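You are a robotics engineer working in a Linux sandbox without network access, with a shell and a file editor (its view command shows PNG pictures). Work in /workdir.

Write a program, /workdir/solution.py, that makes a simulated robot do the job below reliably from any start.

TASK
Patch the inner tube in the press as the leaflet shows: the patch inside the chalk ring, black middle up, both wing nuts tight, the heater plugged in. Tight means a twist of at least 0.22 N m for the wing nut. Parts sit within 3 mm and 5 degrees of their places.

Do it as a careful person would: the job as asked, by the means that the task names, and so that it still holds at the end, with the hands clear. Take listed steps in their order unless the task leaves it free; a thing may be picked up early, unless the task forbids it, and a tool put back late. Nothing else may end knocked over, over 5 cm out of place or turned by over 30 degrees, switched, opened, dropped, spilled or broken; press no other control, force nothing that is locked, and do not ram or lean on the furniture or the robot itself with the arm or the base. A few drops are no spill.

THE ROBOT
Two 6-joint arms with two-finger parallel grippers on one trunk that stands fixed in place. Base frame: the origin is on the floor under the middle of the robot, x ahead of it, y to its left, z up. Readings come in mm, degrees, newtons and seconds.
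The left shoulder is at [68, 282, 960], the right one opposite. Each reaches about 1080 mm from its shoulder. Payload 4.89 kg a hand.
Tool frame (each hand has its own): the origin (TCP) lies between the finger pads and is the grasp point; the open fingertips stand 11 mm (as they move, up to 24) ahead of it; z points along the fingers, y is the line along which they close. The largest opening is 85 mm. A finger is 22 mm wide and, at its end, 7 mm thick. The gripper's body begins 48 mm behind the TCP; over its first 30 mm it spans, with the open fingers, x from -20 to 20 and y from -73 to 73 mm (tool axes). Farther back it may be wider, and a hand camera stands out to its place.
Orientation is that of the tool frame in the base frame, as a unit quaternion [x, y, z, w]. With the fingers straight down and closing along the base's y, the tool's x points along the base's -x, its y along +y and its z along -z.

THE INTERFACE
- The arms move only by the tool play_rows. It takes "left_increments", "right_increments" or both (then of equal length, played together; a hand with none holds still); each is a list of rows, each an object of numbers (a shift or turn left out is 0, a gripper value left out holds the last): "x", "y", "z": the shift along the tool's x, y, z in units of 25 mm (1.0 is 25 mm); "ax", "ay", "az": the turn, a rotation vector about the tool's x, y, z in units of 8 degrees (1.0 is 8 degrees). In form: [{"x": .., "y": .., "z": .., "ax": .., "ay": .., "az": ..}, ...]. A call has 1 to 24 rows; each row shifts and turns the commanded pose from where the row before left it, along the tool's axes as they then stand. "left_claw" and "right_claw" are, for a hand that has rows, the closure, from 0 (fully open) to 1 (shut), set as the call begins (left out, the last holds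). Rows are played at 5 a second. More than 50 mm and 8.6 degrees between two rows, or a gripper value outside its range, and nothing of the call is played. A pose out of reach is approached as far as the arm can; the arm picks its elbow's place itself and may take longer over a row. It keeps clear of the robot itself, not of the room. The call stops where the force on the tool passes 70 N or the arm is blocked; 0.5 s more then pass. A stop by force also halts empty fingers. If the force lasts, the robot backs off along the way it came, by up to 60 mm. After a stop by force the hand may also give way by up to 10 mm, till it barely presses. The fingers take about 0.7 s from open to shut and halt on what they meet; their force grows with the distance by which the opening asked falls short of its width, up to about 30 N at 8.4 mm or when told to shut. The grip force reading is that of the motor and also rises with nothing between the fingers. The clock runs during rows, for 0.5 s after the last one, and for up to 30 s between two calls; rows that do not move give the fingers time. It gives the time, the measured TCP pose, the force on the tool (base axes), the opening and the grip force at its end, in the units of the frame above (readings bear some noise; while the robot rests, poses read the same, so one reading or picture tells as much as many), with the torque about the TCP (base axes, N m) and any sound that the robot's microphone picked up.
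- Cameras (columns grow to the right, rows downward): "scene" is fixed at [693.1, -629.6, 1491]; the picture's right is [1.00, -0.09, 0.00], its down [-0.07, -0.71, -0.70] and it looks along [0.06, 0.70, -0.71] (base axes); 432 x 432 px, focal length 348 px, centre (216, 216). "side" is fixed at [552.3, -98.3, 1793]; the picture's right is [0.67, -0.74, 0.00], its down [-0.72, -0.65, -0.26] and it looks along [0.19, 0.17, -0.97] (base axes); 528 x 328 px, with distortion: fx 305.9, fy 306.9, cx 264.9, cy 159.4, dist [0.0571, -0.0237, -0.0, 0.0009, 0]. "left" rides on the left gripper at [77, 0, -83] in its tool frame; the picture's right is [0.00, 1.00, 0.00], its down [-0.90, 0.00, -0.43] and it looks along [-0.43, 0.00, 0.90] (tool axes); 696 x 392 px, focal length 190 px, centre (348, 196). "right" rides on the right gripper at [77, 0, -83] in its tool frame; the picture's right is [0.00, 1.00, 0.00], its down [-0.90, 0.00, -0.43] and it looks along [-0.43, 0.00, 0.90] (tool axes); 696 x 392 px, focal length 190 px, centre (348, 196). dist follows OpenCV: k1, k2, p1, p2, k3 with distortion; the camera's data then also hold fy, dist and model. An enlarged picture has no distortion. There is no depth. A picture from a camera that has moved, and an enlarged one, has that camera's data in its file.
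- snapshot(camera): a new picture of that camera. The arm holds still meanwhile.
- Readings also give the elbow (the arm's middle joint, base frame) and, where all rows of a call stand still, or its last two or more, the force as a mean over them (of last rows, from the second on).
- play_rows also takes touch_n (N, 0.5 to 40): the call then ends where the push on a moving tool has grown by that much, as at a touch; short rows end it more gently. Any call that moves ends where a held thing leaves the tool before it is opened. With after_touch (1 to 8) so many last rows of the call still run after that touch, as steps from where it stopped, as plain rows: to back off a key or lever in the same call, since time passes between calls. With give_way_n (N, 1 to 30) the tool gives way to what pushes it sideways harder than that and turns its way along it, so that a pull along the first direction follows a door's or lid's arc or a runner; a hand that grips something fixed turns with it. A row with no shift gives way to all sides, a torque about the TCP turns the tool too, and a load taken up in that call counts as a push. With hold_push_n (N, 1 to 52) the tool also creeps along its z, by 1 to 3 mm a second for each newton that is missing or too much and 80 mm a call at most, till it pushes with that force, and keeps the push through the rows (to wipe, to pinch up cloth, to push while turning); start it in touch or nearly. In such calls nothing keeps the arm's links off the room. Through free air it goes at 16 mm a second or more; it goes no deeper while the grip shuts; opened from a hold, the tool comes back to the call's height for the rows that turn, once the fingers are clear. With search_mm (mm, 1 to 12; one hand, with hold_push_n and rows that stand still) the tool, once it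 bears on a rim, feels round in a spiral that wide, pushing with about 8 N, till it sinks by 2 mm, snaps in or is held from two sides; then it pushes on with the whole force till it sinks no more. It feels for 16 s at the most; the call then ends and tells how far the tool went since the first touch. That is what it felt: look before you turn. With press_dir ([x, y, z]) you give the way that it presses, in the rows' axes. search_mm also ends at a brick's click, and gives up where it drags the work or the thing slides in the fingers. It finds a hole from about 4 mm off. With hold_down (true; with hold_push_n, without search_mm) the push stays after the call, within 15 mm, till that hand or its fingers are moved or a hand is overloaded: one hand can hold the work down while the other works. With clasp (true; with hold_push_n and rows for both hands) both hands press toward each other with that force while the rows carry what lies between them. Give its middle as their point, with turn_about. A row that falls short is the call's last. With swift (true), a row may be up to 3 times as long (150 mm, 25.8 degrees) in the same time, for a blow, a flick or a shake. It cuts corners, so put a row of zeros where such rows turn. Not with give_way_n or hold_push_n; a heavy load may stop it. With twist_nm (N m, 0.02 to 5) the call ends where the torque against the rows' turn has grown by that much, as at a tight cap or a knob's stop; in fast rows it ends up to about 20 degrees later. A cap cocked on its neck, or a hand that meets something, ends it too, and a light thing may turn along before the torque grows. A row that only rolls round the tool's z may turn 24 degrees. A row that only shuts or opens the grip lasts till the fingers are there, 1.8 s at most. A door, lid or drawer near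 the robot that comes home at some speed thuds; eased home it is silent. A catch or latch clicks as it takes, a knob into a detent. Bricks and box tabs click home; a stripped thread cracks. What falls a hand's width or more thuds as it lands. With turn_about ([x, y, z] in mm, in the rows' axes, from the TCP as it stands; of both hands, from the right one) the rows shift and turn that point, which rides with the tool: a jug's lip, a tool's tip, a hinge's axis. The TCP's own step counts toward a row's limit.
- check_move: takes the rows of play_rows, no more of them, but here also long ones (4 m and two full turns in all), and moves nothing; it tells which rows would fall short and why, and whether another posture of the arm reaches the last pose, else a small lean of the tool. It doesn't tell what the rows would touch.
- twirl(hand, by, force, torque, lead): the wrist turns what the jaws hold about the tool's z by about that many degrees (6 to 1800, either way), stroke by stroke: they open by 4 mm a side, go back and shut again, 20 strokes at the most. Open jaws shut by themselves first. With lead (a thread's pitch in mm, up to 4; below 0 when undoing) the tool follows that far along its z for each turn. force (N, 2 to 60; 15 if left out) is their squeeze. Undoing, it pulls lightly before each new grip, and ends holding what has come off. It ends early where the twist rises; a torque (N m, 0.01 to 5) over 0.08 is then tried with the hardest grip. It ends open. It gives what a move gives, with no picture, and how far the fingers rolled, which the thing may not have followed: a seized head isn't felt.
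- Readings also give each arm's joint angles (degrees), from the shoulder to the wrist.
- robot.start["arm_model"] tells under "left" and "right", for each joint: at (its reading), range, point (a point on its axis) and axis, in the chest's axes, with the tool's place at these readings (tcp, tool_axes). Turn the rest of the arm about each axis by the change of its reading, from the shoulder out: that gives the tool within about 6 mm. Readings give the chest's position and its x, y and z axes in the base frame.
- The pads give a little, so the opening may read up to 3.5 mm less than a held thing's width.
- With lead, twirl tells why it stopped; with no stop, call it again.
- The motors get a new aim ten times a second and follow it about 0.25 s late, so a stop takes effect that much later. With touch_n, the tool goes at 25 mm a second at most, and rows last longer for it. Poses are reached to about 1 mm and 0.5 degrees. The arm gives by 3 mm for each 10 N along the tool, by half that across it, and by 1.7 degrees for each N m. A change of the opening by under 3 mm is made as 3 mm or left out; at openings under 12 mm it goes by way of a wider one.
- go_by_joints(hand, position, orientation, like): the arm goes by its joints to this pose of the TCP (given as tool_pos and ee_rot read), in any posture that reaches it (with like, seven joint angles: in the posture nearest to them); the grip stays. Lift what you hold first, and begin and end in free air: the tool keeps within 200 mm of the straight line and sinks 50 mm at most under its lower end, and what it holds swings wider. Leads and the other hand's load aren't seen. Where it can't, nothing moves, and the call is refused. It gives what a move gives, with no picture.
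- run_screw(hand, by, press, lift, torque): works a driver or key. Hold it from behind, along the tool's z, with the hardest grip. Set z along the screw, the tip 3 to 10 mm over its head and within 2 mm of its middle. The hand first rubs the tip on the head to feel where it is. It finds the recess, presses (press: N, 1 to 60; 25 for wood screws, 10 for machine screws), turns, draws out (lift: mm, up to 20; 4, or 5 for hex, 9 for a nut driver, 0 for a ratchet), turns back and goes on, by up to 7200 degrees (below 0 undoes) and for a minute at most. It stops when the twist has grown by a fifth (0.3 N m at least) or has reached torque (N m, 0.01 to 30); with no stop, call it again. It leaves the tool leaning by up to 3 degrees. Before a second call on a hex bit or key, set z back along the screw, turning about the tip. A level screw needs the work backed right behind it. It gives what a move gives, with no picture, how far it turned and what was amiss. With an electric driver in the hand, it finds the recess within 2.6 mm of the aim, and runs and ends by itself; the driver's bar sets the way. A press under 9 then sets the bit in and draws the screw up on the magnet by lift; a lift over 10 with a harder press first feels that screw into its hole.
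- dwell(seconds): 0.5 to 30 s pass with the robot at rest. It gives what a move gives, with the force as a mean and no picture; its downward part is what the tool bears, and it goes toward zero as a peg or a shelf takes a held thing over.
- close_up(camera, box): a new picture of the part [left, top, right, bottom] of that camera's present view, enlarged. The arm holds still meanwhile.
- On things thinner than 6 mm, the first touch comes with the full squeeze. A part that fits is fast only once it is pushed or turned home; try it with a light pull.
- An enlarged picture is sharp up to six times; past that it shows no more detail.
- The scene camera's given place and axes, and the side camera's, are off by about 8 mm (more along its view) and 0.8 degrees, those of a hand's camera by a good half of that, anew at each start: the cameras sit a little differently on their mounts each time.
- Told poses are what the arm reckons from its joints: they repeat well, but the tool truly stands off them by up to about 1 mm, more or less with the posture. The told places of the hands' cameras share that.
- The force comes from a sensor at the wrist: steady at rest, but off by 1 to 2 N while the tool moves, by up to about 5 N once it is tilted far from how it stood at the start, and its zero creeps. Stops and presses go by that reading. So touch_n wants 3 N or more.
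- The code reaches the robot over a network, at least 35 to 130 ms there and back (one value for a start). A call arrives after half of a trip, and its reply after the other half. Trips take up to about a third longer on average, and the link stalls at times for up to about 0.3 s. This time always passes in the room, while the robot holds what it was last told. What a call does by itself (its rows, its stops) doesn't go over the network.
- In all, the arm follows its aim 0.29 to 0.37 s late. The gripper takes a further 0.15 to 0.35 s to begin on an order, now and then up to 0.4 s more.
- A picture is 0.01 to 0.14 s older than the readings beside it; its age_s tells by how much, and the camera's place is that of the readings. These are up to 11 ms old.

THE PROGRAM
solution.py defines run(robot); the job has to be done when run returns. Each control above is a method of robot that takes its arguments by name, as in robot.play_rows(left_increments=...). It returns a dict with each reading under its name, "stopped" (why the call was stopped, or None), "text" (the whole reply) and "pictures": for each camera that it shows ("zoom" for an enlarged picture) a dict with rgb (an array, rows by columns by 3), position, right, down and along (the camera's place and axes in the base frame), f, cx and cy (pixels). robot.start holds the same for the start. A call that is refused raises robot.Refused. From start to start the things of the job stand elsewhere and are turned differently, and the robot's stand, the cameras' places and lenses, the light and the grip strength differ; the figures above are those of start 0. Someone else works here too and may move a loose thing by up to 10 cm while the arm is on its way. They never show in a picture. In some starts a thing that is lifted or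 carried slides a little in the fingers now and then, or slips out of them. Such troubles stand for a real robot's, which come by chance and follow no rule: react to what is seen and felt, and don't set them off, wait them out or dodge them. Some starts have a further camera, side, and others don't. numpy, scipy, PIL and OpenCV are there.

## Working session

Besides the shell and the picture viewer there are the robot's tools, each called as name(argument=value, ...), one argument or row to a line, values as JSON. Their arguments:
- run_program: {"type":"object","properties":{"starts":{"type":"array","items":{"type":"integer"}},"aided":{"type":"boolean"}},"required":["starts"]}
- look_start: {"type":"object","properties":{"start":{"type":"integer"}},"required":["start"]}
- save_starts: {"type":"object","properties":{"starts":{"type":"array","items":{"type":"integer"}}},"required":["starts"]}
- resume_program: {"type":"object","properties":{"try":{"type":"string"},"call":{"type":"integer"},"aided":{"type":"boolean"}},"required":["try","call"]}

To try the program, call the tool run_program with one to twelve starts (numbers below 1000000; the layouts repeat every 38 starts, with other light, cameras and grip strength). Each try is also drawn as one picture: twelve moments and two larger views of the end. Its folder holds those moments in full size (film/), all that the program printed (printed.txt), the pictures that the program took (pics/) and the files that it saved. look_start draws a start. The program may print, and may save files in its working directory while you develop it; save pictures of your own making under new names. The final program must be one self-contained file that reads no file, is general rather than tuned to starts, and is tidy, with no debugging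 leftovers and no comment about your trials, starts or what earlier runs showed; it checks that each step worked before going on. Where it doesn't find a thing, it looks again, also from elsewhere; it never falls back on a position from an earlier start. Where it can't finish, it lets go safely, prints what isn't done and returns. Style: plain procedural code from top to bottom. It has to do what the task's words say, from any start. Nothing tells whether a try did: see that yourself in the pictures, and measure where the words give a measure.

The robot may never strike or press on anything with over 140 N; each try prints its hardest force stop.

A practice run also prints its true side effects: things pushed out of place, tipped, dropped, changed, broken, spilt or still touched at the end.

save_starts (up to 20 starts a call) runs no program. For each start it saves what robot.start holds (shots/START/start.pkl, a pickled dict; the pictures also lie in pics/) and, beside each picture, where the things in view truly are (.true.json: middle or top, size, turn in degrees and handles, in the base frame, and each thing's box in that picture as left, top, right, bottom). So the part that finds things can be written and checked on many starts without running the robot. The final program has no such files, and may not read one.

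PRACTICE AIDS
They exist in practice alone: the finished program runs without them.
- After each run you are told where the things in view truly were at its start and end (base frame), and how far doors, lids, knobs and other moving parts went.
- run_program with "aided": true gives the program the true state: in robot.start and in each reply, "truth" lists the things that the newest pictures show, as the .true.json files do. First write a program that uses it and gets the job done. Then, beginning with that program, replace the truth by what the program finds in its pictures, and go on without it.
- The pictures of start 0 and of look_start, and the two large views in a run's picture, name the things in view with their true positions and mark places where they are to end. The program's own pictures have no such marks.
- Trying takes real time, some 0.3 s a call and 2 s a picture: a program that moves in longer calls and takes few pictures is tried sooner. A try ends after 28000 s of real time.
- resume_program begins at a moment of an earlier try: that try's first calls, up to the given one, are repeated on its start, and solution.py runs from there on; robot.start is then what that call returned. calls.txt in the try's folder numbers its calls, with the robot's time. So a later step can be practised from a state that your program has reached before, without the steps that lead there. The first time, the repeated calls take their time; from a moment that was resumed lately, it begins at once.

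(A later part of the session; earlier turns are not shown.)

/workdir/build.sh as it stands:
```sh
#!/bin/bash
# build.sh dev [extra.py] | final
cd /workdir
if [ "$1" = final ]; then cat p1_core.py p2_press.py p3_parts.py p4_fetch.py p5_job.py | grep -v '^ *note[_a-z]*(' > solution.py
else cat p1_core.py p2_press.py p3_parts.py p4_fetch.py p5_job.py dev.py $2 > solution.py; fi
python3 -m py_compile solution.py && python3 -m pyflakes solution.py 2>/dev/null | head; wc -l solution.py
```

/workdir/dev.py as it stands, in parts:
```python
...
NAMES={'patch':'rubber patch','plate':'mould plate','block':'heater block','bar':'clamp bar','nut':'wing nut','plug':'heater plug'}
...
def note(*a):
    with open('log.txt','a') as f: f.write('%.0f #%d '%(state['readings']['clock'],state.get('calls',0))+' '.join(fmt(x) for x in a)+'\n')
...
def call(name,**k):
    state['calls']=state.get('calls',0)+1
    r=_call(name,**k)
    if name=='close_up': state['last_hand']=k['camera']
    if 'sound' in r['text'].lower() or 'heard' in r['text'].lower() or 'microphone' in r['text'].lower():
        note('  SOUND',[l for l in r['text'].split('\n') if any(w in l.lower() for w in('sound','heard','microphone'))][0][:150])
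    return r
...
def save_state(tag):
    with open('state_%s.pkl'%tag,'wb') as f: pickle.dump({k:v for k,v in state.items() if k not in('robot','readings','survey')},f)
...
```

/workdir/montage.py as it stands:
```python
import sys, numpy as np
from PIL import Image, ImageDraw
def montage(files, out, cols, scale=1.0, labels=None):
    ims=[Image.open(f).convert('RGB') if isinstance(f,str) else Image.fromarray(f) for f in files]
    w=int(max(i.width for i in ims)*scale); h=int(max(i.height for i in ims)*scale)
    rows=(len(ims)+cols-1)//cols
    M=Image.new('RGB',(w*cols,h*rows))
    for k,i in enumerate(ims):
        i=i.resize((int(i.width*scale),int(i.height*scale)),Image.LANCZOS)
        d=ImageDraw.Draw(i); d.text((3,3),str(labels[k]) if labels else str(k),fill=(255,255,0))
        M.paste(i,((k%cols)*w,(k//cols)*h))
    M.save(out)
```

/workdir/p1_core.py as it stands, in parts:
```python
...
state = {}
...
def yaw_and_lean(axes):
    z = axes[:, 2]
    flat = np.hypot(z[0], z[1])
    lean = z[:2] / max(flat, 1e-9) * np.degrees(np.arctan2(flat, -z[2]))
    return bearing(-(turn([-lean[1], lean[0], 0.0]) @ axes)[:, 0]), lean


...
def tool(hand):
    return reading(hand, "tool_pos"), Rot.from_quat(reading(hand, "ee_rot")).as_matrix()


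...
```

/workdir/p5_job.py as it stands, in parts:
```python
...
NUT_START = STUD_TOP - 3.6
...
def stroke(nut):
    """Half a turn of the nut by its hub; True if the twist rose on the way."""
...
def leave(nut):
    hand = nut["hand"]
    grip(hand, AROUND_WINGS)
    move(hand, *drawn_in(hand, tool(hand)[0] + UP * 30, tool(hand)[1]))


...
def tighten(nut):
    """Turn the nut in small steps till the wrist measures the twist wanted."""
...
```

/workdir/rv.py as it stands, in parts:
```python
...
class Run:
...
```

```bash
cd /workdir; cat rv.py; cat lg.sh; cat ed.py; cat exp.py; ls; ls runs 2>/dev/null | tail -20
```

```text
"""offline access to a run's views and fits"""
import glob,pickle,json,sys,os
import numpy as np,cv2
from PIL import Image
from montage import montage
exec(open('p1_core.py').read()+open('p2_press.py').read()+open('p3_parts.py').read()+open('p4_fetch.py').read()+open('p5_job.py').read())
np.set_printoptions(precision=2,suppress=True,linewidth=200)
def note(*a): pass
def many(f):
    out=[]
    if not os.path.exists(f): return out
    with open(f,'rb') as h:
        while True:
            try: out.append(pickle.load(h))
            except EOFError: return out
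class Run:
    def __init__(s,tag):
        s.d=glob.glob('runs/'+tag.replace('_','_start') if '_start' not in tag else 'runs/'+tag)[0]
        s.meta=many(s.d+'/views.pkl'); s.fits=many(s.d+'/fits.pkl'); s.files=sorted(glob.glob(s.d+'/pics/*zoom.png'),key=lambda f:int(os.path.basename(f).split('_')[0]))
        s.idx={m['n']:k for k,m in enumerate(s.meta)}
    def raw(s,n): return np.array(Image.open(s.files[s.idx[n]]).convert('RGB'))
    def view(s,n):
        m=s.meta[s.idx[n]]; return dict(m,rgb=(s.raw(n)/m['grey']).astype(np.float32))
    def overlay(s,n,kind=None,pose=None,size=300):
        v=s.view(n); im=s.raw(n)
        if pose is None:
            F=[f for f in s.fits if f['n']==n]
            if not F: return cv2.resize(im,(size*696//392,size))[:,size*152//392:][:,:size].copy()
            f=max(F,key=lambda f:f['result'][0]); kind=f['kind']; pose=f['result'][1:]
        p,A=pose; px=project(v,p+silhouette(OUTLINES[kind],(v['place']-p)@A)[0]@A.T)
        mid=(px.max(0)+px.min(0))/2; h=max((px.max(0)-px.min(0)).max()/2*1.25,60); sc=size/2/h
        im=cv2.warpAffine(im,np.array([[sc,0,size/2-(mid[0]-.5)*sc],[0,sc,size/2-(mid[1]-.5)*sc]]),(size,size))
        for a in (px-mid)*sc+size/2: cv2.circle(im,tuple(int(c*16) for c in a),14,(0,255,0),-1,shift=4)
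        return im
if __name__=='__main__':
    ims=[];lab=[];raw=False
    for a in sys.argv[1:]:
        if a=='raw': raw=True
        elif '_' in a: R=Run(a); t=a
        else: ims.append(R.raw(int(a)) if raw else R.overlay(int(a))); lab.append(t+' '+a)
    montage(ims,'m1.png',min(len(ims),2 if raw else 4),0.8 if raw else 1.0,lab)
#!/bin/bash
# lg.sh run_start [from-pattern] [exclude]
f=$(ls -d runs/${1%_*}_start${1#*_})/log.txt
sed -n "/${2:-.}/,\$p" $f | grep -v " stroke \| likely \| stopped touch${3:+\|$3}" | cut -c1-${W:-150}
def sub(f,*pairs):
    s=open(f).read()
    for a,b in pairs:
        assert s.count(a)==1,(f,a,s.count(a))
        s=s.replace(a,b)
    open(f,'w').write(s)
def redef(f,name,new):
    import re
    s=open(f).read()
    m=re.search(r'^def %s\(.*?(?=^\n\n\S|\Z)'%name,s,re.S|re.M)
    assert m,name
    new=new.strip('\n')
    s=s[:m.start()]+new+'\n'+s[m.end():] if new else s[:m.start()]+s[m.end()+2:]
    open(f,'w').write(s)
def restore(robot,text):
    import base64
    state.update(pickle.loads(base64.b64decode(text))); state.update(robot=robot,readings=dict(robot.start),emptied={},survey=[])
def rel(tag):
    T=[t for t in call('snapshot',camera='right')['truth'] if 'heater plug' in t['name']]
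    p,A=tool('right'); play('right',[row()]*3)
    c=np.array(T[0]['centre']) if T else p
    pin=A@state['h'][1][:,0]
    note(tag,p,'rel',A.T@(c-p),'tilt',T[0]['tilt'] if T else None,'expected',np.degrees(np.arccos(-pin[2])),reading('right','wrist_force'),reading('right','wrist_torque'))
def run(robot):
    restore(robot,STATE); h='right'
    T=[t for t in call('snapshot',camera='scene')['truth'] if 'heater plug' in t['name']][0]
    sure,place,yaw,view=inspect(h,'plug',vec(*T['centre'][:2],740))
    held=take(h,'plug',place,yaw,180,32); state['h']=held; rel('taken')
    p,A=tool(h)
    for z in (20,55,130): move(h,p+UP*z,A,step=25); rel('up')
    q,B=tool_for(held,on_press(h,z=SOCKET_TOP+12)-PIN_DOWN@PIN_TIP,PIN_DOWN)
    rows=rows_through(h,[(vec(q[0],q[1],905),B),(q,B)],25)
    for k in range(0,len(rows),4): play(h,rows[k:k+4]); rel('go')
    for k in range(3): call('dwell',seconds=2); rel('wait')
STATE=b'gASVawgAAAAAAAB9lCiMCHNob3VsZGVylH2UKIwFcmlnaHSUjBZudW1weS5fY29yZS5tdWx0aWFycmF5lIwMX3JlY29uc3RydWN0lJOUjAVudW1weZSMB25kYXJyYXmUk5RLAIWUQwFilIeUUpQoSwFLA4WUaAeMBWR0eXBllJOUjAJmOJSJiIeUUpQoSwOMATyUTk5OSv////9K/////0sAdJRiiUMYzczMzMwMTkAAAAAAAEB6wM3MzMzMAI5AlHSUYowEbGVmdJRoBmgJSwCFlGgLh5RSlChLAUsDhZRoE4lDGM3MzMzMDE5AAAAAAABAekDNzMzMzACOQJR0lGJ1jAZjYW1lcmGUfZQoaAN9lCiMAWaUR0BnsAAAAAAAjAZjZW50cmWUaAZoCUsAhZRoC4eUUpQoSwFLAoWUaBOJQxAAAAAAAMB1QAAAAAAAgGhAlHSUYowFcGxhY2WUaAZoCUsAhZRoC4eUUpQoSwFLA4WUaBOJQxhoZmZmZuZSQACcmZmZmck/0MzMzMzMVMCUdJRijARheGVzlGgGaAlLAIWUaAuHlFKUKEsBSwNLA4aUaBOJQ0iQ3s9jlM1av5/WjBUG4uy/DwCK8kCN279LAi5W/P/vP3AhlHuskV6/AGASO61MHT8AlvfIGqBNv7TewAY9jdu/4dLELQni7D+UdJRidWgYfZQoaCJHQGewAAAAAABoI2gGaAlLAIWUaAuHlFKUKEsBSwKFlGgTiUMQAAAAAADAdUAAAAAAAIBoQJR0lGJoKmgGaAlLAIWUaAuHlFKUKEsBSwOFlGgTiUMYkm6KXxtPU0DCapF1oOTQv9F4pjF5g1TAlHSUYmgxaAZoCUsAhZRoC4eUUpQoSwFLA0sDhpRoE4lDSCptfYgiFlW/JbgATgnk7L8+/L/h04Tbv02O7bv9/+8/dAB+raUKWL8ytg69UgoXP2KdXfptRke/T+1yddGE27/3ZzI4C+TsP5R0lGJ1dYwFcHJlc3OUfZRoA2gGaAlLAIWUaAuHlFKUKEsBSwOFlGgTiUMYu5zCwzCQhUCrTpTPMptBQIy90WX4X4hAlHSUYmgEjAZzY2FsYXKUk5RoE0MIEfuvyYhu4L+UhpRSlIaUc4wEZG9uZZRdlCiMBXBhdGNolIwFcGxhdGWUjAVibG9ja5SMA2JhcpSMCXdpbmcgbnV0c5SMBHBsdWeUZYwEbnV0c5RdlCh9lCiMBGhhbmSUaAOMA2VuZJRK/////4wGaGVpZ2h0lGhUaBNDCCfDaN/nokdAlIaUUpSMBXdpbmdzlEdAKyBmwpBHk4wGdHVybmVklGhUaBNDCG8rQiyGnKFAlIaUUpR1fZQoaGRoA2hlSwFoZmhUaBNDCIiDgU2DsEdAlIaUUpRoakdAWccjdYO1m2hraFRoE0MIr8nSvEpfoUCUhpRSlHVljAVtb3VudJR9lChoA2gGaAlLAIWUaAuHlFKUKEsB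SwaFlGgTiUMwMoBe+xywqj97r1mJcWUOQP5w6DMS6Q/APh0udqe80D8KY01rgvK8v/lTSmEyit8/lHSUYmgYaAZoCUsAhZRoC4eUUpQoSwFLBoWUaBOJQzAAAAAAAAAAAAAAAAAAAAAAAAAAAAAAAAAAAAAAAAAAAAAAAAAAAAAAAAAAAAAAAACUdJRidYwEZ3JleZR9lChoA2gGaAlLAIWUaAuHlFKUKEsBSwOFlGgTiUMYAAAAABAMX0AAAAAAANRdQAAAAACg61xAlHSUYmgYaAZoCUsAhZRoC4eUUpQoSwFLA4WUaBOJQxgAAAAA0AFgQAAAAAAgOl9AAAAAAJAoX0CUdJRidYwEcmluZ5RoBmgJSwCFlGgLh5RSlChLAUsDhZRoE4lDGLucwsMwkIVAq06UzzKbQUCMvdFl+F+IQJR0lGKMB2VtcHRpZWSUfZQoaFtdlChoBmgJSwCFlGgLh5RSlChLAUsDhZRoE4lDGLucwsMwbIBAVifKZ5nNWUCMvdFl+L+HQJR0lGJoBmgJSwCFlGgLh5RSlChLAUsDhZRoE4lDGJqZmZmZJYRAAAAAAABATECs/Ghh+L+HQJR0lGJlaFxdlGgGaAlLAIWUaAuHlFKUKEsBSwOFlGgTiUMYu5zCwzDsgUBVsWswzWREwIy90WX4H4dAlHSUYmFoXV2UaAZoCUsAhZRoC4eUUpQoSwFLA4WUaBOJQxi7nMLDMGyBQNWJ8llm+3FAjL3RZfgfh0CUdJRiYWheXZRoBmgJSwCFlGgLh5RSlChLAUsDhZRoE4lDGLucwsMw9IVAK3YNppkEccCMvdFl+B+HQJR0lGJhjANudXSUXZQoaAZoCUsAhZRoC4eUUpQoSwFLA4WUaBOJQxi7nMLDMAiEQKrYNZhmklnAjL3RZfgfh0CUdJRiaAZoCUsAhZRoC4eUUpQoSwFLA4WUaBOJQxi7nMLDMGCDQFXsGkwz+WLAjL3RZfgfh0CUdJRiZWhgXZQoaAZoCUsAhZRoC4eUUpQoSwFLA4WUaBOJQxi7nMLDMPCJQKrYNZhmMlDAjL3RZfgfh0CUdJRiaAZoCUsAhZRoC4eUUpQoSwFLA4WUaBOJQxi7nMLDMACDQFXsGkwzGWTAjL3RZfgfh0CUdJRiaAZoCUsAhZRoC4eUUpQoSwFLA4WUaBOJQxi7nMLDMJCDQKrYNZhmclvAjL3RZfgfh0CUdJRiaAZoCUsAhZRoC4eUUpQoSwFLA4WUaBOJQxi7nMLDMDCMQFh1onyW2RxAjL3RZfgfh0CUdJRiZXWMBWNhbGxzlE0AAowJbGFzdF9oYW5klGgDjARmcmVllGgGaAlLAIWUaAuHlFKUKEsBSwOFlGgTiUMYMzMzMzMz4z8AAAAAAADgPwAAAAAAAPC/lHSUYnUu'
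__pycache__
ba0.py
base.py
build.sh
dev.py
ed.py
exp.py
lg.sh
m1.png
m2.png
m3.png
montage.py
old
p1_core.py
p2_press.py
p3_parts.py
p4_fetch.py
p5_job.py
pics
runs
rv.py
shots
solution.py
start0
t_cal.py
t_cal2.py
t_cal3.py
t_dim.py
t_fit.py
t_fit2.py
t_held.py
t_lay.py
t_sv.py
t_sv2.py
tools.py
022_start50
022_start52
022_start54
022_start58
022_start59
022_start61
022_start68
022_start73
023_start0
023_start28
023_start9
024_start28
025_start0
025_start10
025_start17
025_start20
025_start28
025_start3
025_start30
025_start9
```

View /workdir/start0/pics/000_scene.png

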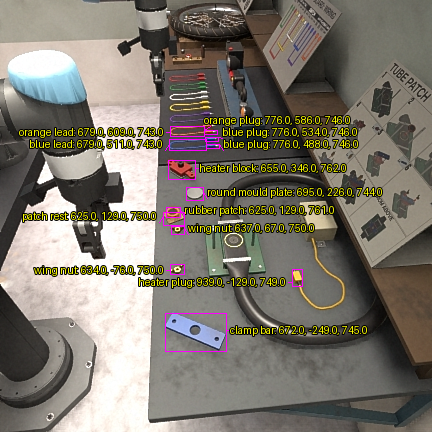

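```bash
cd /workdir && sed -n '/STEP wing/,$p' runs/025_start0/log.txt | cut -c1-170 | grep -v likely | head -90; ls runs/025_start0; cat runs/025_start0/printed.txt
```

```text
201 #135 STEP wing nuts
205 #137 inspect right ((0.84 nut [638.6 67.6 740.5] -3.25) (0.77 nut [634.5 -76.1 740.5] 29.73))
205 #137 grasp nut ((0.66 0 31.00) (0.97 13 31.00) (1.02 0 24.00))
208 #139 hover nut 0.94 [637.9 67.5 740.5] [-0.67 -0.15 0.00] -0.48
214 #143 gripped nut 16.80 [29.9] [0.02 0.24 0.36] [0.70 -0.40 1.30]
219 #146 held nut 0.89 16.80 [-0.79 0.23 -0.03] [0.26 -0.91 0.31]
222 #149   truth nut [0.00 0.25 -0.56] yaw 180.00 tilt 1
223 #150 stopped touch [846.2 -15.2 864.9] [0.10 -1.40 0.90]
223 #150 lowered nut [-0.03 0.17 1.88] -3.19 [0.10 -1.40 0.90]
224 #152 held nut 0.87 16.80 [0.10 0.17 -0.23] [0.14 0.09 0.04]
228 #157   truth nut [0.70 0.25 0.44] yaw -180.00 tilt 1
230 #158 stopped touch [846.9 -15.5 865.8] [0.30 -0.90 0.90]
230 #158 lowered nut [-0.48 -0.02 2.54] -3.44 [0.30 -0.90 0.90]
231 #160 held nut 0.89 16.80 [0.43 -0.37 0.01] [0.03 0.83 -0.16]
234 #163   truth nut [-1.00 -0.05 -0.56] yaw -180.00 tilt 1
235 #164 stopped touch [845.2 -14.1 865.5] [1.10 -1.60 1.10]
235 #164 lowered nut [-0.06 -0.31 2.25] -3.60 [1.10 -1.60 1.10]
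236 #166 held nut 0.89 16.80 [-0.01 0.41 0.27] [0.13 -0.35 0.13]
240 #171   truth nut [-0.70 0.25 -0.56] yaw -180.00 tilt 1
242 #172 stopped touch [844.9 -15.4 863.1] [2.40 0.30 -0.60]
242 #172 lowered nut [0.77 0.04 0.12] -3.26 [2.40 0.30 -0.60]
250 #176 stroke 1 180.07 16.80 [-2.90 -2.20 0.80] [0.19 0.09 0.05]
257 #178 stroke 1 360.35 16.80 [-2.50 -0.70 0.20] [0.13 0.25 0.05]
264 #180 stroke 1 540.49 16.80 [-3.4 -1.50 2.00] [0.15 0.07 0.03]
271 #183 stroke 1 720.50 16.80 [-1.90 -1.20 0.70] [0.25 0.28 0.02]
278 #185 stroke 1 900.67 16.80 [-2.90 -0.50 0.70] [0.02 0.08 0.05]
284 #187 stroke 1 1081.02 16.80 [-2.10 -1.60 1.40] [0.13 0.18 0.04]
294 #193 stroke 1 1260.97 16.80 [-1.90 -3.3 0.50] [0.16 0.30 0.04]
301 #195 stroke 1 1441.20 16.80 [-0.70 -4.1 0.60] [0.07 0.05 0.04]
312 #201 stroke 1 1621.22 16.80 [-3.5 -4.6 0.80] [0.13 0.09 0.03]
319 #203 stroke 1 1801.21 16.80 [-2.70 -4.0 0.90] [0.17 0.21 0.03]
328 #207 stroke 1 1981.29 16.80 [-3.6 -0.90 0.60] [0.08 0.02 0.03]
334 #211 inspect right ((0.81 nut [635.5 -76.2 740.5] 30.92) (0.28 fallen nut [639.1 -72.2 740.5] -70.56))
334 #211 grasp nut ((0.89 0 31.00) (1.12 -13 31.00) (1.24 0 24.00))
337 #213 hover nut 0.94 [634.6 -75.8 740.5] [-0.90 0.36 0.00] -0.88
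343 #216 gripped nut 16.80 [29.8] [-0.39 0.11 -0.64] [1.00 -1.10 -0.10]
348 #219 held nut 0.89 16.80 [-0.14 0.13 -0.25] [0.10 -2.27 -0.11]
352 #224   truth nut [-1.00 -0.20 0.44] yaw -180.00 tilt 2
354 #225 stopped touch [737.3 -15.1 861.4] [0.60 -1.00 1.60]
354 #225 lowered nut [-0.62 -0.27 -0.83] -2.17 [0.60 -1.00 1.60]
364 #231 stroke -1 180.00 16.80 [1.30 0.20 0.50] [-0.02 0.20 0.04]
374 #237 stroke -1 360.01 16.80 [-2.30 -3.6 1.20] [0.14 0.26 0.02]
385 #243 stroke -1 539.72 16.80 [-2.70 -3.1 1.20] [0.03 0.23 0.04]
392 #246 stroke -1 719.54 16.80 [-2.90 -3.9 0.70] [0.12 0.25 0.04]
399 #248 stroke -1 899.37 16.80 [-2.50 -4.2 1.30] [0.09 0.32 0.05]
406 #250 stroke -1 1078.86 16.80 [-3.3 -4.0 0.80] [0.12 0.17 0.05]
417 #256 stroke -1 1258.86 16.80 [-2.60 -1.30 0.10] [0.16 0.16 0.03]
427 #262 stroke -1 1438.79 16.80 [-2.60 -3.5 0.60] [0.11 0.08 0.03]
433 #264 stroke -1 1618.19 16.80 [-2.50 -4.0 1.20] [0.16 0.25 0.03]
440 #266 stroke -1 1797.99 16.80 [-3.2 -3.5 3.3] [0.14 0.18 0.04]
446 #268 stroke -1 1977.80 16.80 [-3.3 -3.2 1.00] [0.00 0.10 0.04]
453 #270 stroke -1 2157.50 16.80 [-3.5 -3.1 0.80] [0.02 -0.05 0.05]
459 #272 stroke -1 2228.57 16.80 [0.20 0.70 -0.60] [0.04 0.03 -0.04]
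461 #275   truth nut [-1.00 -0.20 -0.46] yaw 141.00 tilt 0
470 #278 stroke 1 2143.86 16.80 [0.10 0.30 0.70] [-0.02 0.03 -0.03]
473 #281   truth nut [-1.00 0.25 -0.46] yaw -139.00 tilt 0
525 #316 tighten -1 116.00 0.01 16.80 [-2.80 -0.60 -0.50] (-2 -2 -1 -1 7 7 3 19 6 6 4 13 32 4 14 -1 9 -3 4 7 8 -6 -1 11 2 14 6 32 15 4 30 40)
572 #346 tighten 1 76.00 0.01 16.80 [-0.60 -0.50 0.30] (15 14 14 14 14 14 19 18 11 10 8 11 16 15 15 15 21 26 28 31 30 32 31 37)
586 #354 tighten -1 6.00 0.04 16.80 [0.50 -4.8 1.00] (10 23 39)
589 #356 STEP plug
597 #359 inspect right ((0.45 plug [633.1 141.2 740.5] 112.10) (0.45 plug [626.6 144.0 740.5] -158.13))
599 #361 inspect right ((0.12 plug [742.9 -47.8 740.5] 50.00) (0.12 plug [742.9 -47.8 740.5] 140.00))
602 #363 inspect right ((0.85 plug [940.6 -130.7 740.5] 93.14) (0.56 plug [935.3 -125.8 740.5] -175.62))
602 #363 grasp plug ((1.23 180 32.00) (2.09 180 25.00))
608 #365 hover plug 0.87 [940.3 -130.3 740.5] [-0.30 0.40 0.00] 0.14
616 #370 gripped plug 17.90 [30.1] [-0.47 0.32 0.31] [-2.00 -0.90 0.00]
628 #375 side (1.00 1.00 0.91 0.29 0.17) [-1.31 0.01 -0.46] [0.00 0.43 0.00]
632 #380   truth plug [1.00 0.53 0.54] yaw 0.00 tilt 1
636 #382 touched (0 7.50) [-0.17 7.2 -0.97]
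637 #384 side (1.00 0.86 0.91 0.22 0.32) [0.03 0.01 0.02] [0.00 -0.16 0.00]
641 #389   truth plug [1.00 1.03 -0.46] yaw 0.00 tilt 1
645 #391 touched (0 0) [-0.41 0.21 -2.35]
645 #391 push 1.38 [-0.60 -0.70 0.90] [0.08 0.22 0.05]
646 #392 push 1.58 [-1.10 -0.70 3.4] [0.04 0.20 0.01]
648 #393 push 2.51 [-3.4 -2.70 3.8] [-0.12 0.28 -0.08]
649 #394 push 2.81 [-3.5 -2.50 5.0] [-0.13 0.28 -0.08]
650 #395 push 3.32 [-1.90 -2.30 6.9] [-0.15 0.18 -0.09]
652 #396 push 3.50 [-1.00 -0.30 7.2] [-0.05 0.09 -0.03]
653 #397 push 3.86 [-0.60 -0.10 8.8] [-0.03 0.10 -0.02]
654 #398 push 6.10 [0.00 0.60 7.7] [-0.09 0.12 -0.05]
656 #399 push 6.06 [-0.20 0.30 9.0] [-0.09 0.09 -0.05]
657 #400 push 6.43 [-1.10 0.00 11.9] [-0.10 0.09 -0.06]
658 #401 push 6.53 [-1.10 0.00 12.4] [-0.12 0.10 -0.07]
660 #402 push 6.70 [-1.40 -0.10 13.7] [-0.13 0.06 -0.08]
661 #403 push 7.00 [-1.60 -0.40 15.3] [-0.13 0.08 -0.07]
662 #404 push 7.27 [-2.10 -0.50 16.7] [-0.17 0.06 -0.09]
664 #405 push 7.51 [-0.10 -1.10 18.0] [-0.10 -0.04 -0.05]
665 #406 push 7.67 [0.20 -1.20 19.7] [-0.10 -0.03 -0.04]
667 #407 push 8.01 [-2.60 -1.30 21.0] [-0.13 -0.05 -0.07]
668 #408 push 8.21 [-0.30 -1.50 22.2] [-0.11 -0.13 -0.06]
calls.txt
film
film.png
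fits.pkl
log.txt
pics
printed.txt
solution.py
state_end.pkl
views.pkl
```

```bash
cd /workdir && cat t_lay.py; python3 t_lay.py | head -60; cat tools.py
```

```text
from tools import *
exec(open('p1_core.py').read()+open('p2_press.py').read()+open('p3_parts.py').read())
state['shoulder']={h:vec(60,420*SIDE[h],960) for h in HANDS}
def need(h,p):
    out=unit((p-shoulder(h))[:2])
    for l in range(30):
        if spare_reach(h,p,attitude(0,l*out))>2: return l
    return 99
rings={}
for i in range(38):
    T=truth(i); g=lambda n:[t for t in T if n in t['name']]
    if g('blue lead'): ring=np.array(g('blue lead')[0]['centre'][:2])+(111,-526)
    else:
        p=load(f'shots/{i}/pics/000_scene.png'); im,X,Y=ortho(p,(780,-60),755,(220,300),4); im=im.astype(np.float32)
        m=cv2.GaussianBlur(paint('press',im/np.median(im.reshape(-1,3),0)),(0,0),16); k=np.unravel_index(m.argmax(),m.shape)
        ring=np.array([round((X[k]-690)/50)*50+690,round((Y[k]-35)/50)*50+35])
    rings[i]=ring
    f=lambda p:'%d/%d'%(need('right',p),need('left',p))
    s=f"{i:2d} {ring[0]:.0f},{ring[1]:.0f}{' ' if g('blue lead') else '?'} ring {f(vec(*ring,875))} far {f(vec(ring[0]+54,ring[1],868))} |"
    for n in ('rubber patch','mould plate','heater block','clamp bar','wing nut'):
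        for t in g(n):
            p=vec(*t['centre'][:2],785)
            if need('right',p)>0: s+=f" {n.split()[1]} {f(p)}"
    t=g('heater plug')[0]; e=heading(t['yaw']); p=vec(*t['centre'])-13*e+UP*40
    s+=' plug spare %.0f'%spare_reach('right',p,attitude(t['yaw']-180,55*e[:2]))
    print(s)
 0 790,-15  ring 0/0 far 0/0 | block 12/0 plug spare 40
 1 740,-65  ring 0/0 far 0/0 | block 9/0 plug spare 105
 2 790,-165  ring 0/6 far 0/16 | plug spare 22
 3 840,-115  ring 0/9 far 0/19 | plate 2/0 block 10/0 plug spare 70
 4 640,35? ring 0/0 far 0/0 | plate 7/0 block 28/0 plug spare 222
 5 740,-165  ring 0/0 far 0/7 | plug spare 71
 6 840,-65  ring 0/2 far 0/13 | block 17/0 plug spare 15
 7 790,-65? ring 0/0 far 0/3 | block 11/0 plug spare 50
 8 840,-65? ring 0/2 far 0/13 | plug spare 27
 9 740,-65  ring 0/0 far 0/0 | plug spare 126
10 840,35  ring 0/0 far 9/2 | plate 3/0 block 24/0 plug spare 17
11 790,-165  ring 0/6 far 0/16 | plug spare 51
12 740,-115  ring 0/0 far 0/0 | plug spare 126
13 840,-65  ring 0/2 far 0/13 | block 14/0 plug spare 37
14 840,-65  ring 0/2 far 0/13 | plate 20/0 block 99/0 plug spare 50
15 790,-165? ring 0/6 far 0/16 | plug spare 82
16 740,-115? ring 0/0 far 0/0 | plug spare 136
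17 840,-15? ring 0/0 far 4/7 | plate 2/0 block 99/0 plug spare 49
18 990,-165? ring 13/99 far 26/99 | plate 16/0 block 10/0 plug spare -16
19 790,-165  ring 0/6 far 0/16 | plug spare 58
20 740,-65  ring 0/0 far 0/0 | plug spare 140
21 840,35  ring 0/0 far 9/2 | plate 11/0 block 25/0 plug spare -8
22 740,-115? ring 0/0 far 0/0 | plug spare 189
23 790,-15  ring 0/0 far 0/0 | block 4/0 plug spare 64
24 740,35  ring 0/0 far 0/0 | block 22/0 plug spare 92
25 740,35  ring 0/0 far 0/0 | plate 2/0 block 99/0 plug spare 108
26 790,-165  ring 0/6 far 0/16 | block 11/0 plug spare 97
27 740,-65  ring 0/0 far 0/0 | block 3/0 plug spare 96
28 690,35  ring 0/0 far 0/0 | plug spare 160
29 840,-65  ring 0/2 far 0/13 | plate 3/0 block 29/0 plug spare 35
30 840,-65  ring 0/2 far 0/13 | plug spare 15
31 790,-15? ring 0/0 far 0/0 | plug spare 85
32 790,-65? ring 0/0 far 0/3 | block 5/0 plug spare 83
33 840,-15  ring 0/0 far 4/7 | plate 2/0 block 99/0 plug spare 56
34 740,-65  ring 0/0 far 0/0 | plug spare 95
35 740,-115  ring 0/0 far 0/0 | plug spare 131
36 840,-15  ring 0/0 far 4/7 | plate 4/0 block 25/0 plug spare 17
37 790,-165? ring 0/6 far 0/16 | plug spare 38
import numpy as np, cv2, json, glob, pickle
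from PIL import Image
from montage import montage
def load(f):
    d=json.load(open(f[:-3]+'json'))
    for k in ('position','right','down','along'): d[k]=np.array(d[k],float)
    d['rgb']=np.array(Image.open(f).convert('RGB')); return d
def proj(pic,P):
    d=np.asarray(P,float)-pic['position']; z=d@pic['along']
    x,y=d@pic['right']/z,d@pic['down']/z
    if 'dist' in pic:
        k=pic['dist'];r2=x*x+y*y;s=1+k[0]*r2+k[1]*r2*r2+k[4]*r2**3
        x,y=x*s+2*k[2]*x*y+k[3]*(r2+2*x*x),y*s+k[2]*(r2+2*y*y)+2*k[3]*x*y
    return np.stack([pic['cx']+pic['f']*x,pic['cy']+pic.get('fy',pic['f'])*y],-1)
def ortho(pic,c,z,half,res):
    hx,hy=(half,half) if np.isscalar(half) else half
    xs=c[0]+np.arange(hx,-hx,-res); ys=c[1]+np.arange(hy,-hy,-res)
    X,Y=np.meshgrid(xs,ys,indexing='ij')
    uv=proj(pic,np.stack([X,Y,np.full_like(X,z)],-1)).astype(np.float32)
    return cv2.remap(pic['rgb'],uv[...,0]-0.5,uv[...,1]-0.5,cv2.INTER_LINEAR),X,Y
def truth(i):
    th={}
    for f in glob.glob(f'shots/{i}/pics/*.true.json'):
        for t in json.load(open(f))['things']: th[(t['name'],tuple(t['centre']))]=t
    return list(th.values())
def ortho2(pic,c,z,yaw,half,res,grid=10):
    a=np.radians(yaw); e1=np.array([np.cos(a),np.sin(a)]); e2=np.array([-np.sin(a),np.cos(a)])
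    us=np.arange(-half[0],half[0],res); vs=np.arange(half[1],-half[1],-res)
    U,V=np.meshgrid(us,vs)
    P=np.stack([c[0]+U*e1[0]+V*e2[0],c[1]+U*e1[1]+V*e2[1],np.full_like(U,z)],-1)
    uv=proj(pic,P).astype(np.float32)
    im=cv2.remap(pic['rgb'],uv[...,0]-0.5,uv[...,1]-0.5,cv2.INTER_CUBIC)
    if grid:
        o=im.copy()
        for g in range(-200,201,grid):
            x=int(round((g+half[0])/res)); y=int(round((half[1]-g)/res))
            cv2.line(o,(x,0),(x,im.shape[0]),(0,255,255) if g else (255,0,255),1); cv2.line(o,(0,y),(im.shape[1],y),(0,255,255) if g else (255,0,255),1)
        im=cv2.addWeighted(im,0.7,o,0.3,0)
    return im
```

```bash
cd /workdir && python3 - <<'E'
from rv import *
R=Run('025_0')
for m in R.meta:
    T=m['truth'] or []
    print(m['n'],m['hand'],[(t['name'][-5:],t['centre'],t.get('tilt')) for t in T if any(k in t['name'] for k in('rubber patch','plate','block','bar'))])
E
sed -n '260,285p' runs/025_start0/calls.txt | cut -c1-160
```

```text
2 right [('patch', [625.0, 129.0, 761.0], 0), ('plate', [695.0, 226.0, 744.0], 0), ('block', [655.0, 346.0, 762.0], 0), ('p bar', [672.0, -249.0, 745.0], 0)]
4 left [('patch', [625.0, 129.0, 761.0], 0), ('plate', [695.0, 226.0, 744.0], 0), ('block', [655.0, 346.0, 762.0], 0), ('p bar', [672.0, -249.0, 745.0], 0)]
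7 right [('patch', [625.0, 129.0, 761.0], 0), ('plate', [695.0, 226.0, 744.0], 0), ('block', [655.0, 346.0, 762.0], 0), ('p bar', [672.0, -249.0, 745.0], 0)]
9 right [('patch', [625.0, 129.0, 761.0], 0), ('plate', [695.0, 226.0, 744.0], 0), ('block', [655.0, 346.0, 762.0], 0), ('p bar', [672.0, -249.0, 745.0], 0)]
11 right [('patch', [625.0, 129.0, 761.0], 0), ('plate', [695.0, 226.0, 744.0], 0), ('block', [655.0, 346.0, 762.0], 0), ('p bar', [672.0, -249.0, 745.0], 0)]
13 right [('patch', [625.0, 129.0, 761.0], 0), ('plate', [695.0, 226.0, 744.0], 0), ('block', [655.0, 346.0, 762.0], 0), ('p bar', [672.0, -249.0, 745.0], 0)]
15 right [('patch', [625.0, 129.0, 761.0], 0), ('plate', [695.0, 226.0, 744.0], 0), ('block', [655.0, 346.0, 762.0], 0), ('p bar', [672.0, -249.0, 745.0], 0)]
18 left [('patch', [625.0, 129.0, 761.0], 0), ('plate', [695.0, 226.0, 744.0], 0), ('block', [655.0, 346.0, 762.0], 0), ('p bar', [672.0, -249.0, 745.0], 0)]
20 left [('patch', [625.0, 129.0, 761.0], 0), ('plate', [695.0, 226.0, 744.0], 0), ('block', [655.0, 346.0, 762.0], 0), ('p bar', [672.0, -249.0, 745.0], 0)]
22 left [('patch', [625.0, 129.0, 761.0], 0), ('plate', [695.0, 226.0, 744.0], 0), ('block', [655.0, 346.0, 762.0], 0), ('p bar', [672.0, -249.0, 745.0], 0)]
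24 left [('patch', [625.0, 129.0, 761.0], 0), ('plate', [695.0, 226.0, 744.0], 0), ('block', [655.0, 346.0, 762.0], 0), ('p bar', [672.0, -249.0, 745.0], 0)]
26 left [('patch', [625.0, 129.0, 761.0], 0), ('plate', [695.0, 226.0, 744.0], 0), ('block', [655.0, 346.0, 762.0], 0), ('p bar', [672.0, -249.0, 745.0], 0)]
29 right [('patch', [625.0, 129.0, 761.0], 0), ('plate', [695.0, 226.0, 744.0], 0), ('block', [655.0, 346.0, 762.0], 0), ('p bar', [672.0, -249.0, 745.0], 0)]
31 right [('patch', [625.0, 129.0, 761.0], 0), ('plate', [695.0, 226.0, 744.0], 0), ('block', [655.0, 346.0, 762.0], 0), ('p bar', [672.0, -249.0, 745.0], 0)]
39 right [('patch', [790.0, -15.0, 797.0], 0), ('plate', [695.0, 226.0, 744.0], 0), ('block', [655.0, 346.0, 762.0], 0), ('p bar', [672.0, -249.0, 745.0], 0)]
48 right [('patch', [790.0, -15.0, 781.0], 0), ('plate', [695.0, 226.0, 744.0], 0), ('block', [655.0, 346.0, 762.0], 0), ('p bar', [672.0, -249.0, 745.0], 0)]
51 right [('patch', [790.0, -15.0, 781.0], 0), ('plate', [695.0, 226.0, 744.0], 0), ('block', [655.0, 346.0, 762.0], 0), ('p bar', [672.0, -249.0, 745.0], 0)]
53 right [('patch', [790.0, -15.0, 781.0], 0), ('plate', [695.0, 226.0, 744.0], 0), ('block', [655.0, 346.0, 762.0], 0), ('p bar', [672.0, -249.0, 745.0], 0)]
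62 right [('patch', [790.0, -15.0, 781.0], 0), ('plate', [791.0, -15.0, 803.0], 1), ('block', [655.0, 346.0, 762.0], 0), ('p bar', [672.0, -249.0, 745.0], 0)]
68 right [('patch', [790.0, -15.0, 781.0], 0), ('plate', [790.0, -15.0, 787.0], 0), ('block', [655.0, 346.0, 762.0], 0), ('p bar', [672.0, -249.0, 745.0], 0)]
72 left [('patch', [790.0, -15.0, 781.0], 0), ('plate', [790.0, -15.0, 787.0], 0), ('block', [655.0, 346.0, 762.0], 0), ('p bar', [672.0, -249.0, 745.0], 0)]
74 left [('patch', [790.0, -15.0, 781.0], 0), ('plate', [790.0, -15.0, 787.0], 0), ('block', [655.0, 346.0, 762.0], 0), ('p bar', [672.0, -249.0, 745.0], 0)]
80 left [('patch', [790.0, -15.0, 781.0], 0), ('plate', [790.0, -15.0, 787.0], 0), ('block', [791.0, -15.0, 858.0], 0), ('p bar', [672.0, -249.0, 745.0], 0)]
88 left [('patch', [790.0, -15.0, 781.0], 0), ('plate', [790.0, -15.0, 787.0], 0), ('block', [790.0, -16.0, 858.0], 1), ('p bar', [672.0, -249.0, 745.0], 0)]
95 left [('patch', [790.0, -15.0, 781.0], 0), ('plate', [790.0, -15.0, 787.0], 0), ('block', [791.0, -15.0, 858.0], 1), ('p bar', [672.0, -249.0, 745.0], 0)]
101 left [('patch', [790.0, -15.0, 781.0], 0), ('plate', [790.0, -15.0, 787.0], 0), ('block', [791.0, -14.0, 858.0], 1), ('p bar', [672.0, -249.0, 745.0], 0)]
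110 left [('patch', [790.0, -15.0, 781.0], 0), ('plate', [790.0, -15.0, 787.0], 0), ('block', [789.0, -15.0, 813.0], 0), ('p bar', [672.0, -249.0, 745.0], 0)]
114 right [('patch', [790.0, -15.0, 781.0], 0), ('plate', [790.0, -15.0, 787.0], 0), ('block', [789.0, -15.0, 813.0], 0), ('p bar', [672.0, -249.0, 745.0], 0)]
116 right [('patch', [790.0, -15.0, 781.0], 0), ('plate', [790.0, -15.0, 787.0], 0), ('block', [789.0, -15.0, 813.0], 0), ('p bar', [672.0, -249.0, 745.0], 0)]
125 right [('patch', [790.0, -15.0, 781.0], 0), ('plate', [790.0, -15.0, 787.0], 0), ('block', [789.0, -15.0, 813.0], 0), ('p bar', [790.0, -15.0, 848.0], 0)]
134 right [('patch', [790.0, -15.0, 781.0], 0), ('plate', [790.0, -15.0, 787.0], 0), ('block', [789.0, -15.0, 813.0], 0), ('p bar', [791.0, -14.0, 822.0], 0)]
137 right [('patch', [790.0, -15.0, 781.0], 0), ('plate', [790.0, -15.0, 787.0], 0), ('block', [789.0, -15.0, 813.0], 0), ('p bar', [791.0, -14.0, 822.0], 0)]
139 right [('patch', [790.0, -15.0, 781.0], 0), ('plate', [790.0, -15.0, 787.0], 0), ('block', [789.0, -15.0, 813.0], 0), ('p bar', [791.0, -14.0, 822.0], 0)]
146 right [('patch', [790.0, -15.0, 781.0], 0), ('plate', [790.0, -15.0, 787.0], 0), ('block', [789.0, -15.0, 813.0], 0), ('p bar', [791.0, -14.0, 822.0], 0)]
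152 right [('patch', [790.0, -15.0, 781.0], 0), ('plate', [790.0, -15.0, 787.0], 0), ('block', [789.0, -15.0, 813.0], 0), ('p bar', [791.0, -14.0, 822.0], 0)]
160 right [('patch', [790.0, -15.0, 781.0], 0), ('plate', [790.0, -15.0, 787.0], 0), ('block', [789.0, -15.0, 813.0], 0), ('p bar', [791.0, -14.0, 822.0], 0)]
166 right [('patch', [790.0, -15.0, 781.0], 0), ('plate', [790.0, -15.0, 787.0], 0), ('block', [789.0, -15.0, 813.0], 0), ('p bar', [791.0, -14.0, 822.0], 0)]
211 right [('patch', [790.0, -15.0, 781.0], 0), ('plate', [790.0, -15.0, 787.0], 0), ('block', [789.0, -15.0, 813.0], 0), ('p bar', [791.0, -14.0, 822.0], 0)]
213 right [('patch', [790.0, -15.0, 781.0], 0), ('plate', [790.0, -15.0, 787.0], 0), ('block', [789.0, -15.0, 813.0], 0), ('p bar', [791.0, -14.0, 822.0], 0)]
219 right [('patch', [790.0, -15.0, 781.0], 0), ('plate', [790.0, -15.0, 787.0], 0), ('block', [789.0, -15.0, 813.0], 0), ('p bar', [791.0, -14.0, 822.0], 0)]
359 right [('patch', [794.0, -14.0, 782.0], 0), ('plate', [790.0, -15.0, 787.0], 0), ('block', [790.0, -16.0, 813.0], 1), ('p bar', [791.0, -15.0, 822.0], 1)]
361 right [('patch', [794.0, -14.0, 782.0], 0), ('plate', [790.0, -15.0, 787.0], 0), ('block', [790.0, -16.0, 813.0], 1), ('p bar', [791.0, -15.0, 822.0], 1)]
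363 right [('patch', [794.0, -14.0, 782.0], 0), ('plate', [790.0, -15.0, 787.0], 0), ('block', [790.0, -16.0, 813.0], 1), ('p bar', [791.0, -15.0, 822.0], 1)]
365 right [('patch', [794.0, -14.0, 782.0], 0), ('plate', [790.0, -15.0, 787.0], 0), ('block', [790.0, -16.0, 813.0], 1), ('p bar', [791.0, -15.0, 822.0], 1)]
375 left [('patch', [794.0, -14.0, 782.0], 0), ('plate', [790.0, -15.0, 787.0], 0), ('block', [790.0, -16.0, 813.0], 1), ('p bar', [791.0, -15.0, 822.0], 1)]
384 left [('patch', [794.0, -14.0, 782.0], 0), ('plate', [790.0, -15.0, 787.0], 0), ('block', [790.0, -16.0, 813.0], 1), ('p bar', [791.0, -15.0, 822.0], 1)]
420 left [('patch', [794.0, -14.0, 782.0], 0), ('plate', [790.0, -15.0, 787.0], 0), ('block', [790.0, -16.0, 813.0], 1), ('p bar', [791.0, -15.0, 822.0], 1)]
260 422.7 s play_rows
261 423.6 s play_rows
262 426.8 s play_rows
263 429.9 s play_rows
264 433.1 s play_rows
265 436.4 s play_rows
266 439.6 s play_rows
267 443.0 s play_rows
268 446.1 s play_rows
269 449.7 s play_rows
270 452.7 s play_rows
271 456.1 s play_rows
272 458.6 s play_rows
273 460.0 s play_rows
274 460.9 s play_rows
275 461.0 s snapshot
276 464.0 s play_rows
277 466.1 s play_rows
278 470.3 s play_rows
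279 471.7 s play_rows
280 472.6 s play_rows
281 472.7 s snapshot
282 476.2 s play_rows
283 478.4 s play_rows
284 480.6 s play_rows
285 481.9 s play_rows
```

```bash
cd /workdir && cat >> dev.py <<'E'
def note_stack(tag=''):
    if 'truth' not in state['readings']: return
    T=call('snapshot',camera='scene')['truth']; r=np.round((state['ring']-(690,35,780))/50)*50+(690,35,780)
    note('  stack',tag,' '.join('%s%s t%s'%(k,tuple(int(c) for c in np.array(t['centre'])-r),t.get('tilt')) for k in ('patch','plate','block','bar','nut','plug') for t in T if NAMES[k] in t['name'] and np.linalg.norm((np.array(t['centre'])-r)[:2])<70).replace(', ',','))
def note_state():
    save_state(str(state['calls']))
def restore(robot,text):
    import base64
    state.update(pickle.loads(base64.b64decode(text))); state.update(robot=robot,readings=dict(robot.start),emptied={},survey=[]); state.setdefault('missed',[])
E
cat > mkexp.sh <<'E'
#!/bin/bash
# mkexp.sh runs/dir/state.pkl expfile   (expfile defines experiment())
cd /workdir
{ cat $2; echo "STATE=b'$(base64 -w0 $1)'"; cat <<'X'
def run(robot):
    restore(robot,STATE)
    try: experiment()
    except Exception:
        note(traceback.format_exc()); print('CRASH',traceback.format_exc()[-300:])
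    save_state('end')
X
} > _exp.py; ./build.sh dev _exp.py
E
chmod +x mkexp.sh
cat > e1.py <<'E'
def prep():
    first,second=state['nuts']
    for n,t in ((first,1981.3),(second,1977.8)): n.update(turned=t,height=NUT_START-1.25*t/360,wings=state['press']['right'][1]-t)
    second['wings']=yaw_and_lean(tool('right')[1])[0]
    state['done']=state['done'][:4]
    return first,second
def experiment():
    first,second=prep(); note_stack('begin')
    for nut in (second,first):
        while not stroke(nut): note_stack()
        note_stack(); leave(nut)
    call('dwell',seconds=10); note_stack('dwell')
    for nut in (second,first,second):
        tighten(nut); note_stack(); leave(nut)
        call('dwell',seconds=10); note_stack('dwell')
E
./mkexp.sh runs/025_start0/state_end.pkl e1.py
```

```text
1261 solution.py
```

resume_program(
  try="025_start0",
  call=268,
  aided=true,
)

```text
start 0: the program ran to its end; ended at 650 s after 113 calls; force stops 0; side effects: none; picture: runs/026_start0/film.png
truly, at the start (base frame, mm): rubber patch middle [625.0, 129.0, 761.0], turned -68.0 degrees; round mould plate middle [695.0, 226.0, 744.0], turned -110.0 degrees; heater block middle [655.0, 346.0, 762.0], turned -139.0 degrees; clamp bar middle [672.0, -249.0, 745.0], turned 61.0 degrees; wing nut middle [634.0, -76.0, 750.0], turned -149.0 degrees; wing nut middle [637.0, 67.0, 750.0], turned 177.0 degrees; heater plug middle [939.0, -129.0, 749.0], turned 91.0 degrees; patch rest middle [625.0, 129.0, 750.0], turned -68.0 degrees; blue lead middle [679.0, 511.0, 743.0]; blue plug middle [776.0, 488.0, 746.0], turned -90.0 degrees; blue plug middle [776.0, 534.0, 746.0], turned -90.0 degrees; orange lead middle [679.0, 609.0, 743.0]; orange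 plug middle [776.0, 586.0, 746.0], turned -90.0 degrees
truly, at the end (base frame, mm): rubber patch middle [797.0, -14.0, 781.0], turned -106.0 degrees; round mould plate middle [791.0, -15.0, 787.0], turned -156.0 degrees; heater block middle [790.0, -16.0, 813.0], turned -90.0 degrees; clamp bar middle [791.0, -15.0, 822.0], turned 90.0 degrees; wing nut middle [736.0, -15.0, 837.0], turned 150.0 degrees; wing nut middle [844.0, -15.0, 837.0], turned 165.0 degrees; heater plug middle [939.0, -129.0, 749.0], turned 91.0 degrees; patch rest middle [625.0, 129.0, 750.0], turned -68.0 degrees; punctured inner tube middle [1003.0, -15.0, 760.0]; heater lead middle [1007.0, -145.0, 744.0]; blue lead middle [679.0, 511.0, 743.0]; leaflet middle [1144.0, -15.0, 1033.0], turned -90.0 degrees; orange lead middle [679.0, 609.0, 743.0]; blue plug middle [776.0, 488.0, 746.0], turned -90.0 degrees
```

```bash
cd /workdir && cut -c1-220 runs/026_start0/log.txt
```

```text
446 #424   stack begin patch(0,0,1) t0 plate(0,0,7) t0 block(-1,0,33) t0 bar(1,1,42) t0 nut(-54,0,58) t0 nut(54,0,58) t0
453 #426 stroke -1 2157.61 16.80 [-3.2 -2.50 -0.20] [-0.11 0.17 0.04]
453 #427   stack  patch(0,0,1) t0 plate(0,0,7) t0 block(-1,0,33) t0 bar(1,1,42) t0 nut(-54,0,57) t0 nut(54,0,58) t0
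459 #429 stroke -1 2232.16 16.80 [1.50 0.60 0.10] [0.01 0.21 -0.10]
459 #430   stack  patch(0,0,2) t0 plate(0,0,7) t0 block(-1,0,33) t0 bar(0,1,42) t0 nut(-54,0,57) t0 nut(54,0,58) t0
470 #435 stroke 1 2097.10 16.80 [0.30 0.00 -0.60] [-0.02 0.06 -0.05]
470 #436   stack  patch(0,0,1) t0 plate(0,0,7) t0 block(-1,0,33) t0 bar(0,1,42) t0 nut(-54,0,57) t0 nut(54,0,57) t0
483 #440   stack dwell patch(0,0,2) t0 plate(0,0,7) t0 block(-1,-1,33) t0 bar(0,1,42) t0 nut(-54,0,57) t0 nut(54,0,57) t0
536 #477 tighten -1 114.00 0.07 17.60 [-0.70 -1.80 0.30] (4 2 4 1 2 -2 -3 -18 -6 -4 1 -6 -7 -9 0 -1 -12 -11 -2 -2 -8 -8 4 -3 -8 0 10 13 7 55)
536 #478   stack  patch(4,1,2) t0 plate(0,0,7) t0 block(0,-1,33) t1 bar(1,0,42) t1 nut(-54,0,57) t0 nut(54,0,58) t0
550 #482   stack dwell patch(4,1,2) t0 plate(0,0,7) t0 block(0,-1,33) t1 bar(1,1,42) t1 nut(-54,0,57) t0 nut(54,0,58) t0
604 #517 tighten 1 110.00 0.03 16.80 [-1.70 -0.30 -4.2] (23 28 31 23 7 9 4 7 1 8 9 3 10 5 9 5 2 -2 -8 2 2 7 7 9 17 22 20 27 20 33 30 37)
604 #518   stack  patch(7,1,1) t0 plate(1,0,7) t0 block(0,-1,33) t0 bar(1,0,42) t0 nut(-54,0,57) t0 nut(54,0,57) t0
618 #522   stack dwell patch(7,1,1) t0 plate(1,0,7) t0 block(0,-1,33) t0 bar(1,0,42) t0 nut(-54,0,57) t0 nut(54,0,57) t0
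637 #531 tighten -1 14.00 -0.19 16.80 [1.70 -3.1 1.50] (-5 -10 -11 0 34)
637 #532   stack  patch(7,1,1) t0 plate(1,0,7) t0 block(0,-1,33) t0 bar(1,0,42) t0 nut(-54,0,57) t0 nut(54,0,57) t0
650 #536   stack dwell patch(7,1,1) t0 plate(1,0,7) t0 block(0,-1,33) t0 bar(1,0,42) t0 nut(-54,0,57) t0 nut(54,0,57) t0
```

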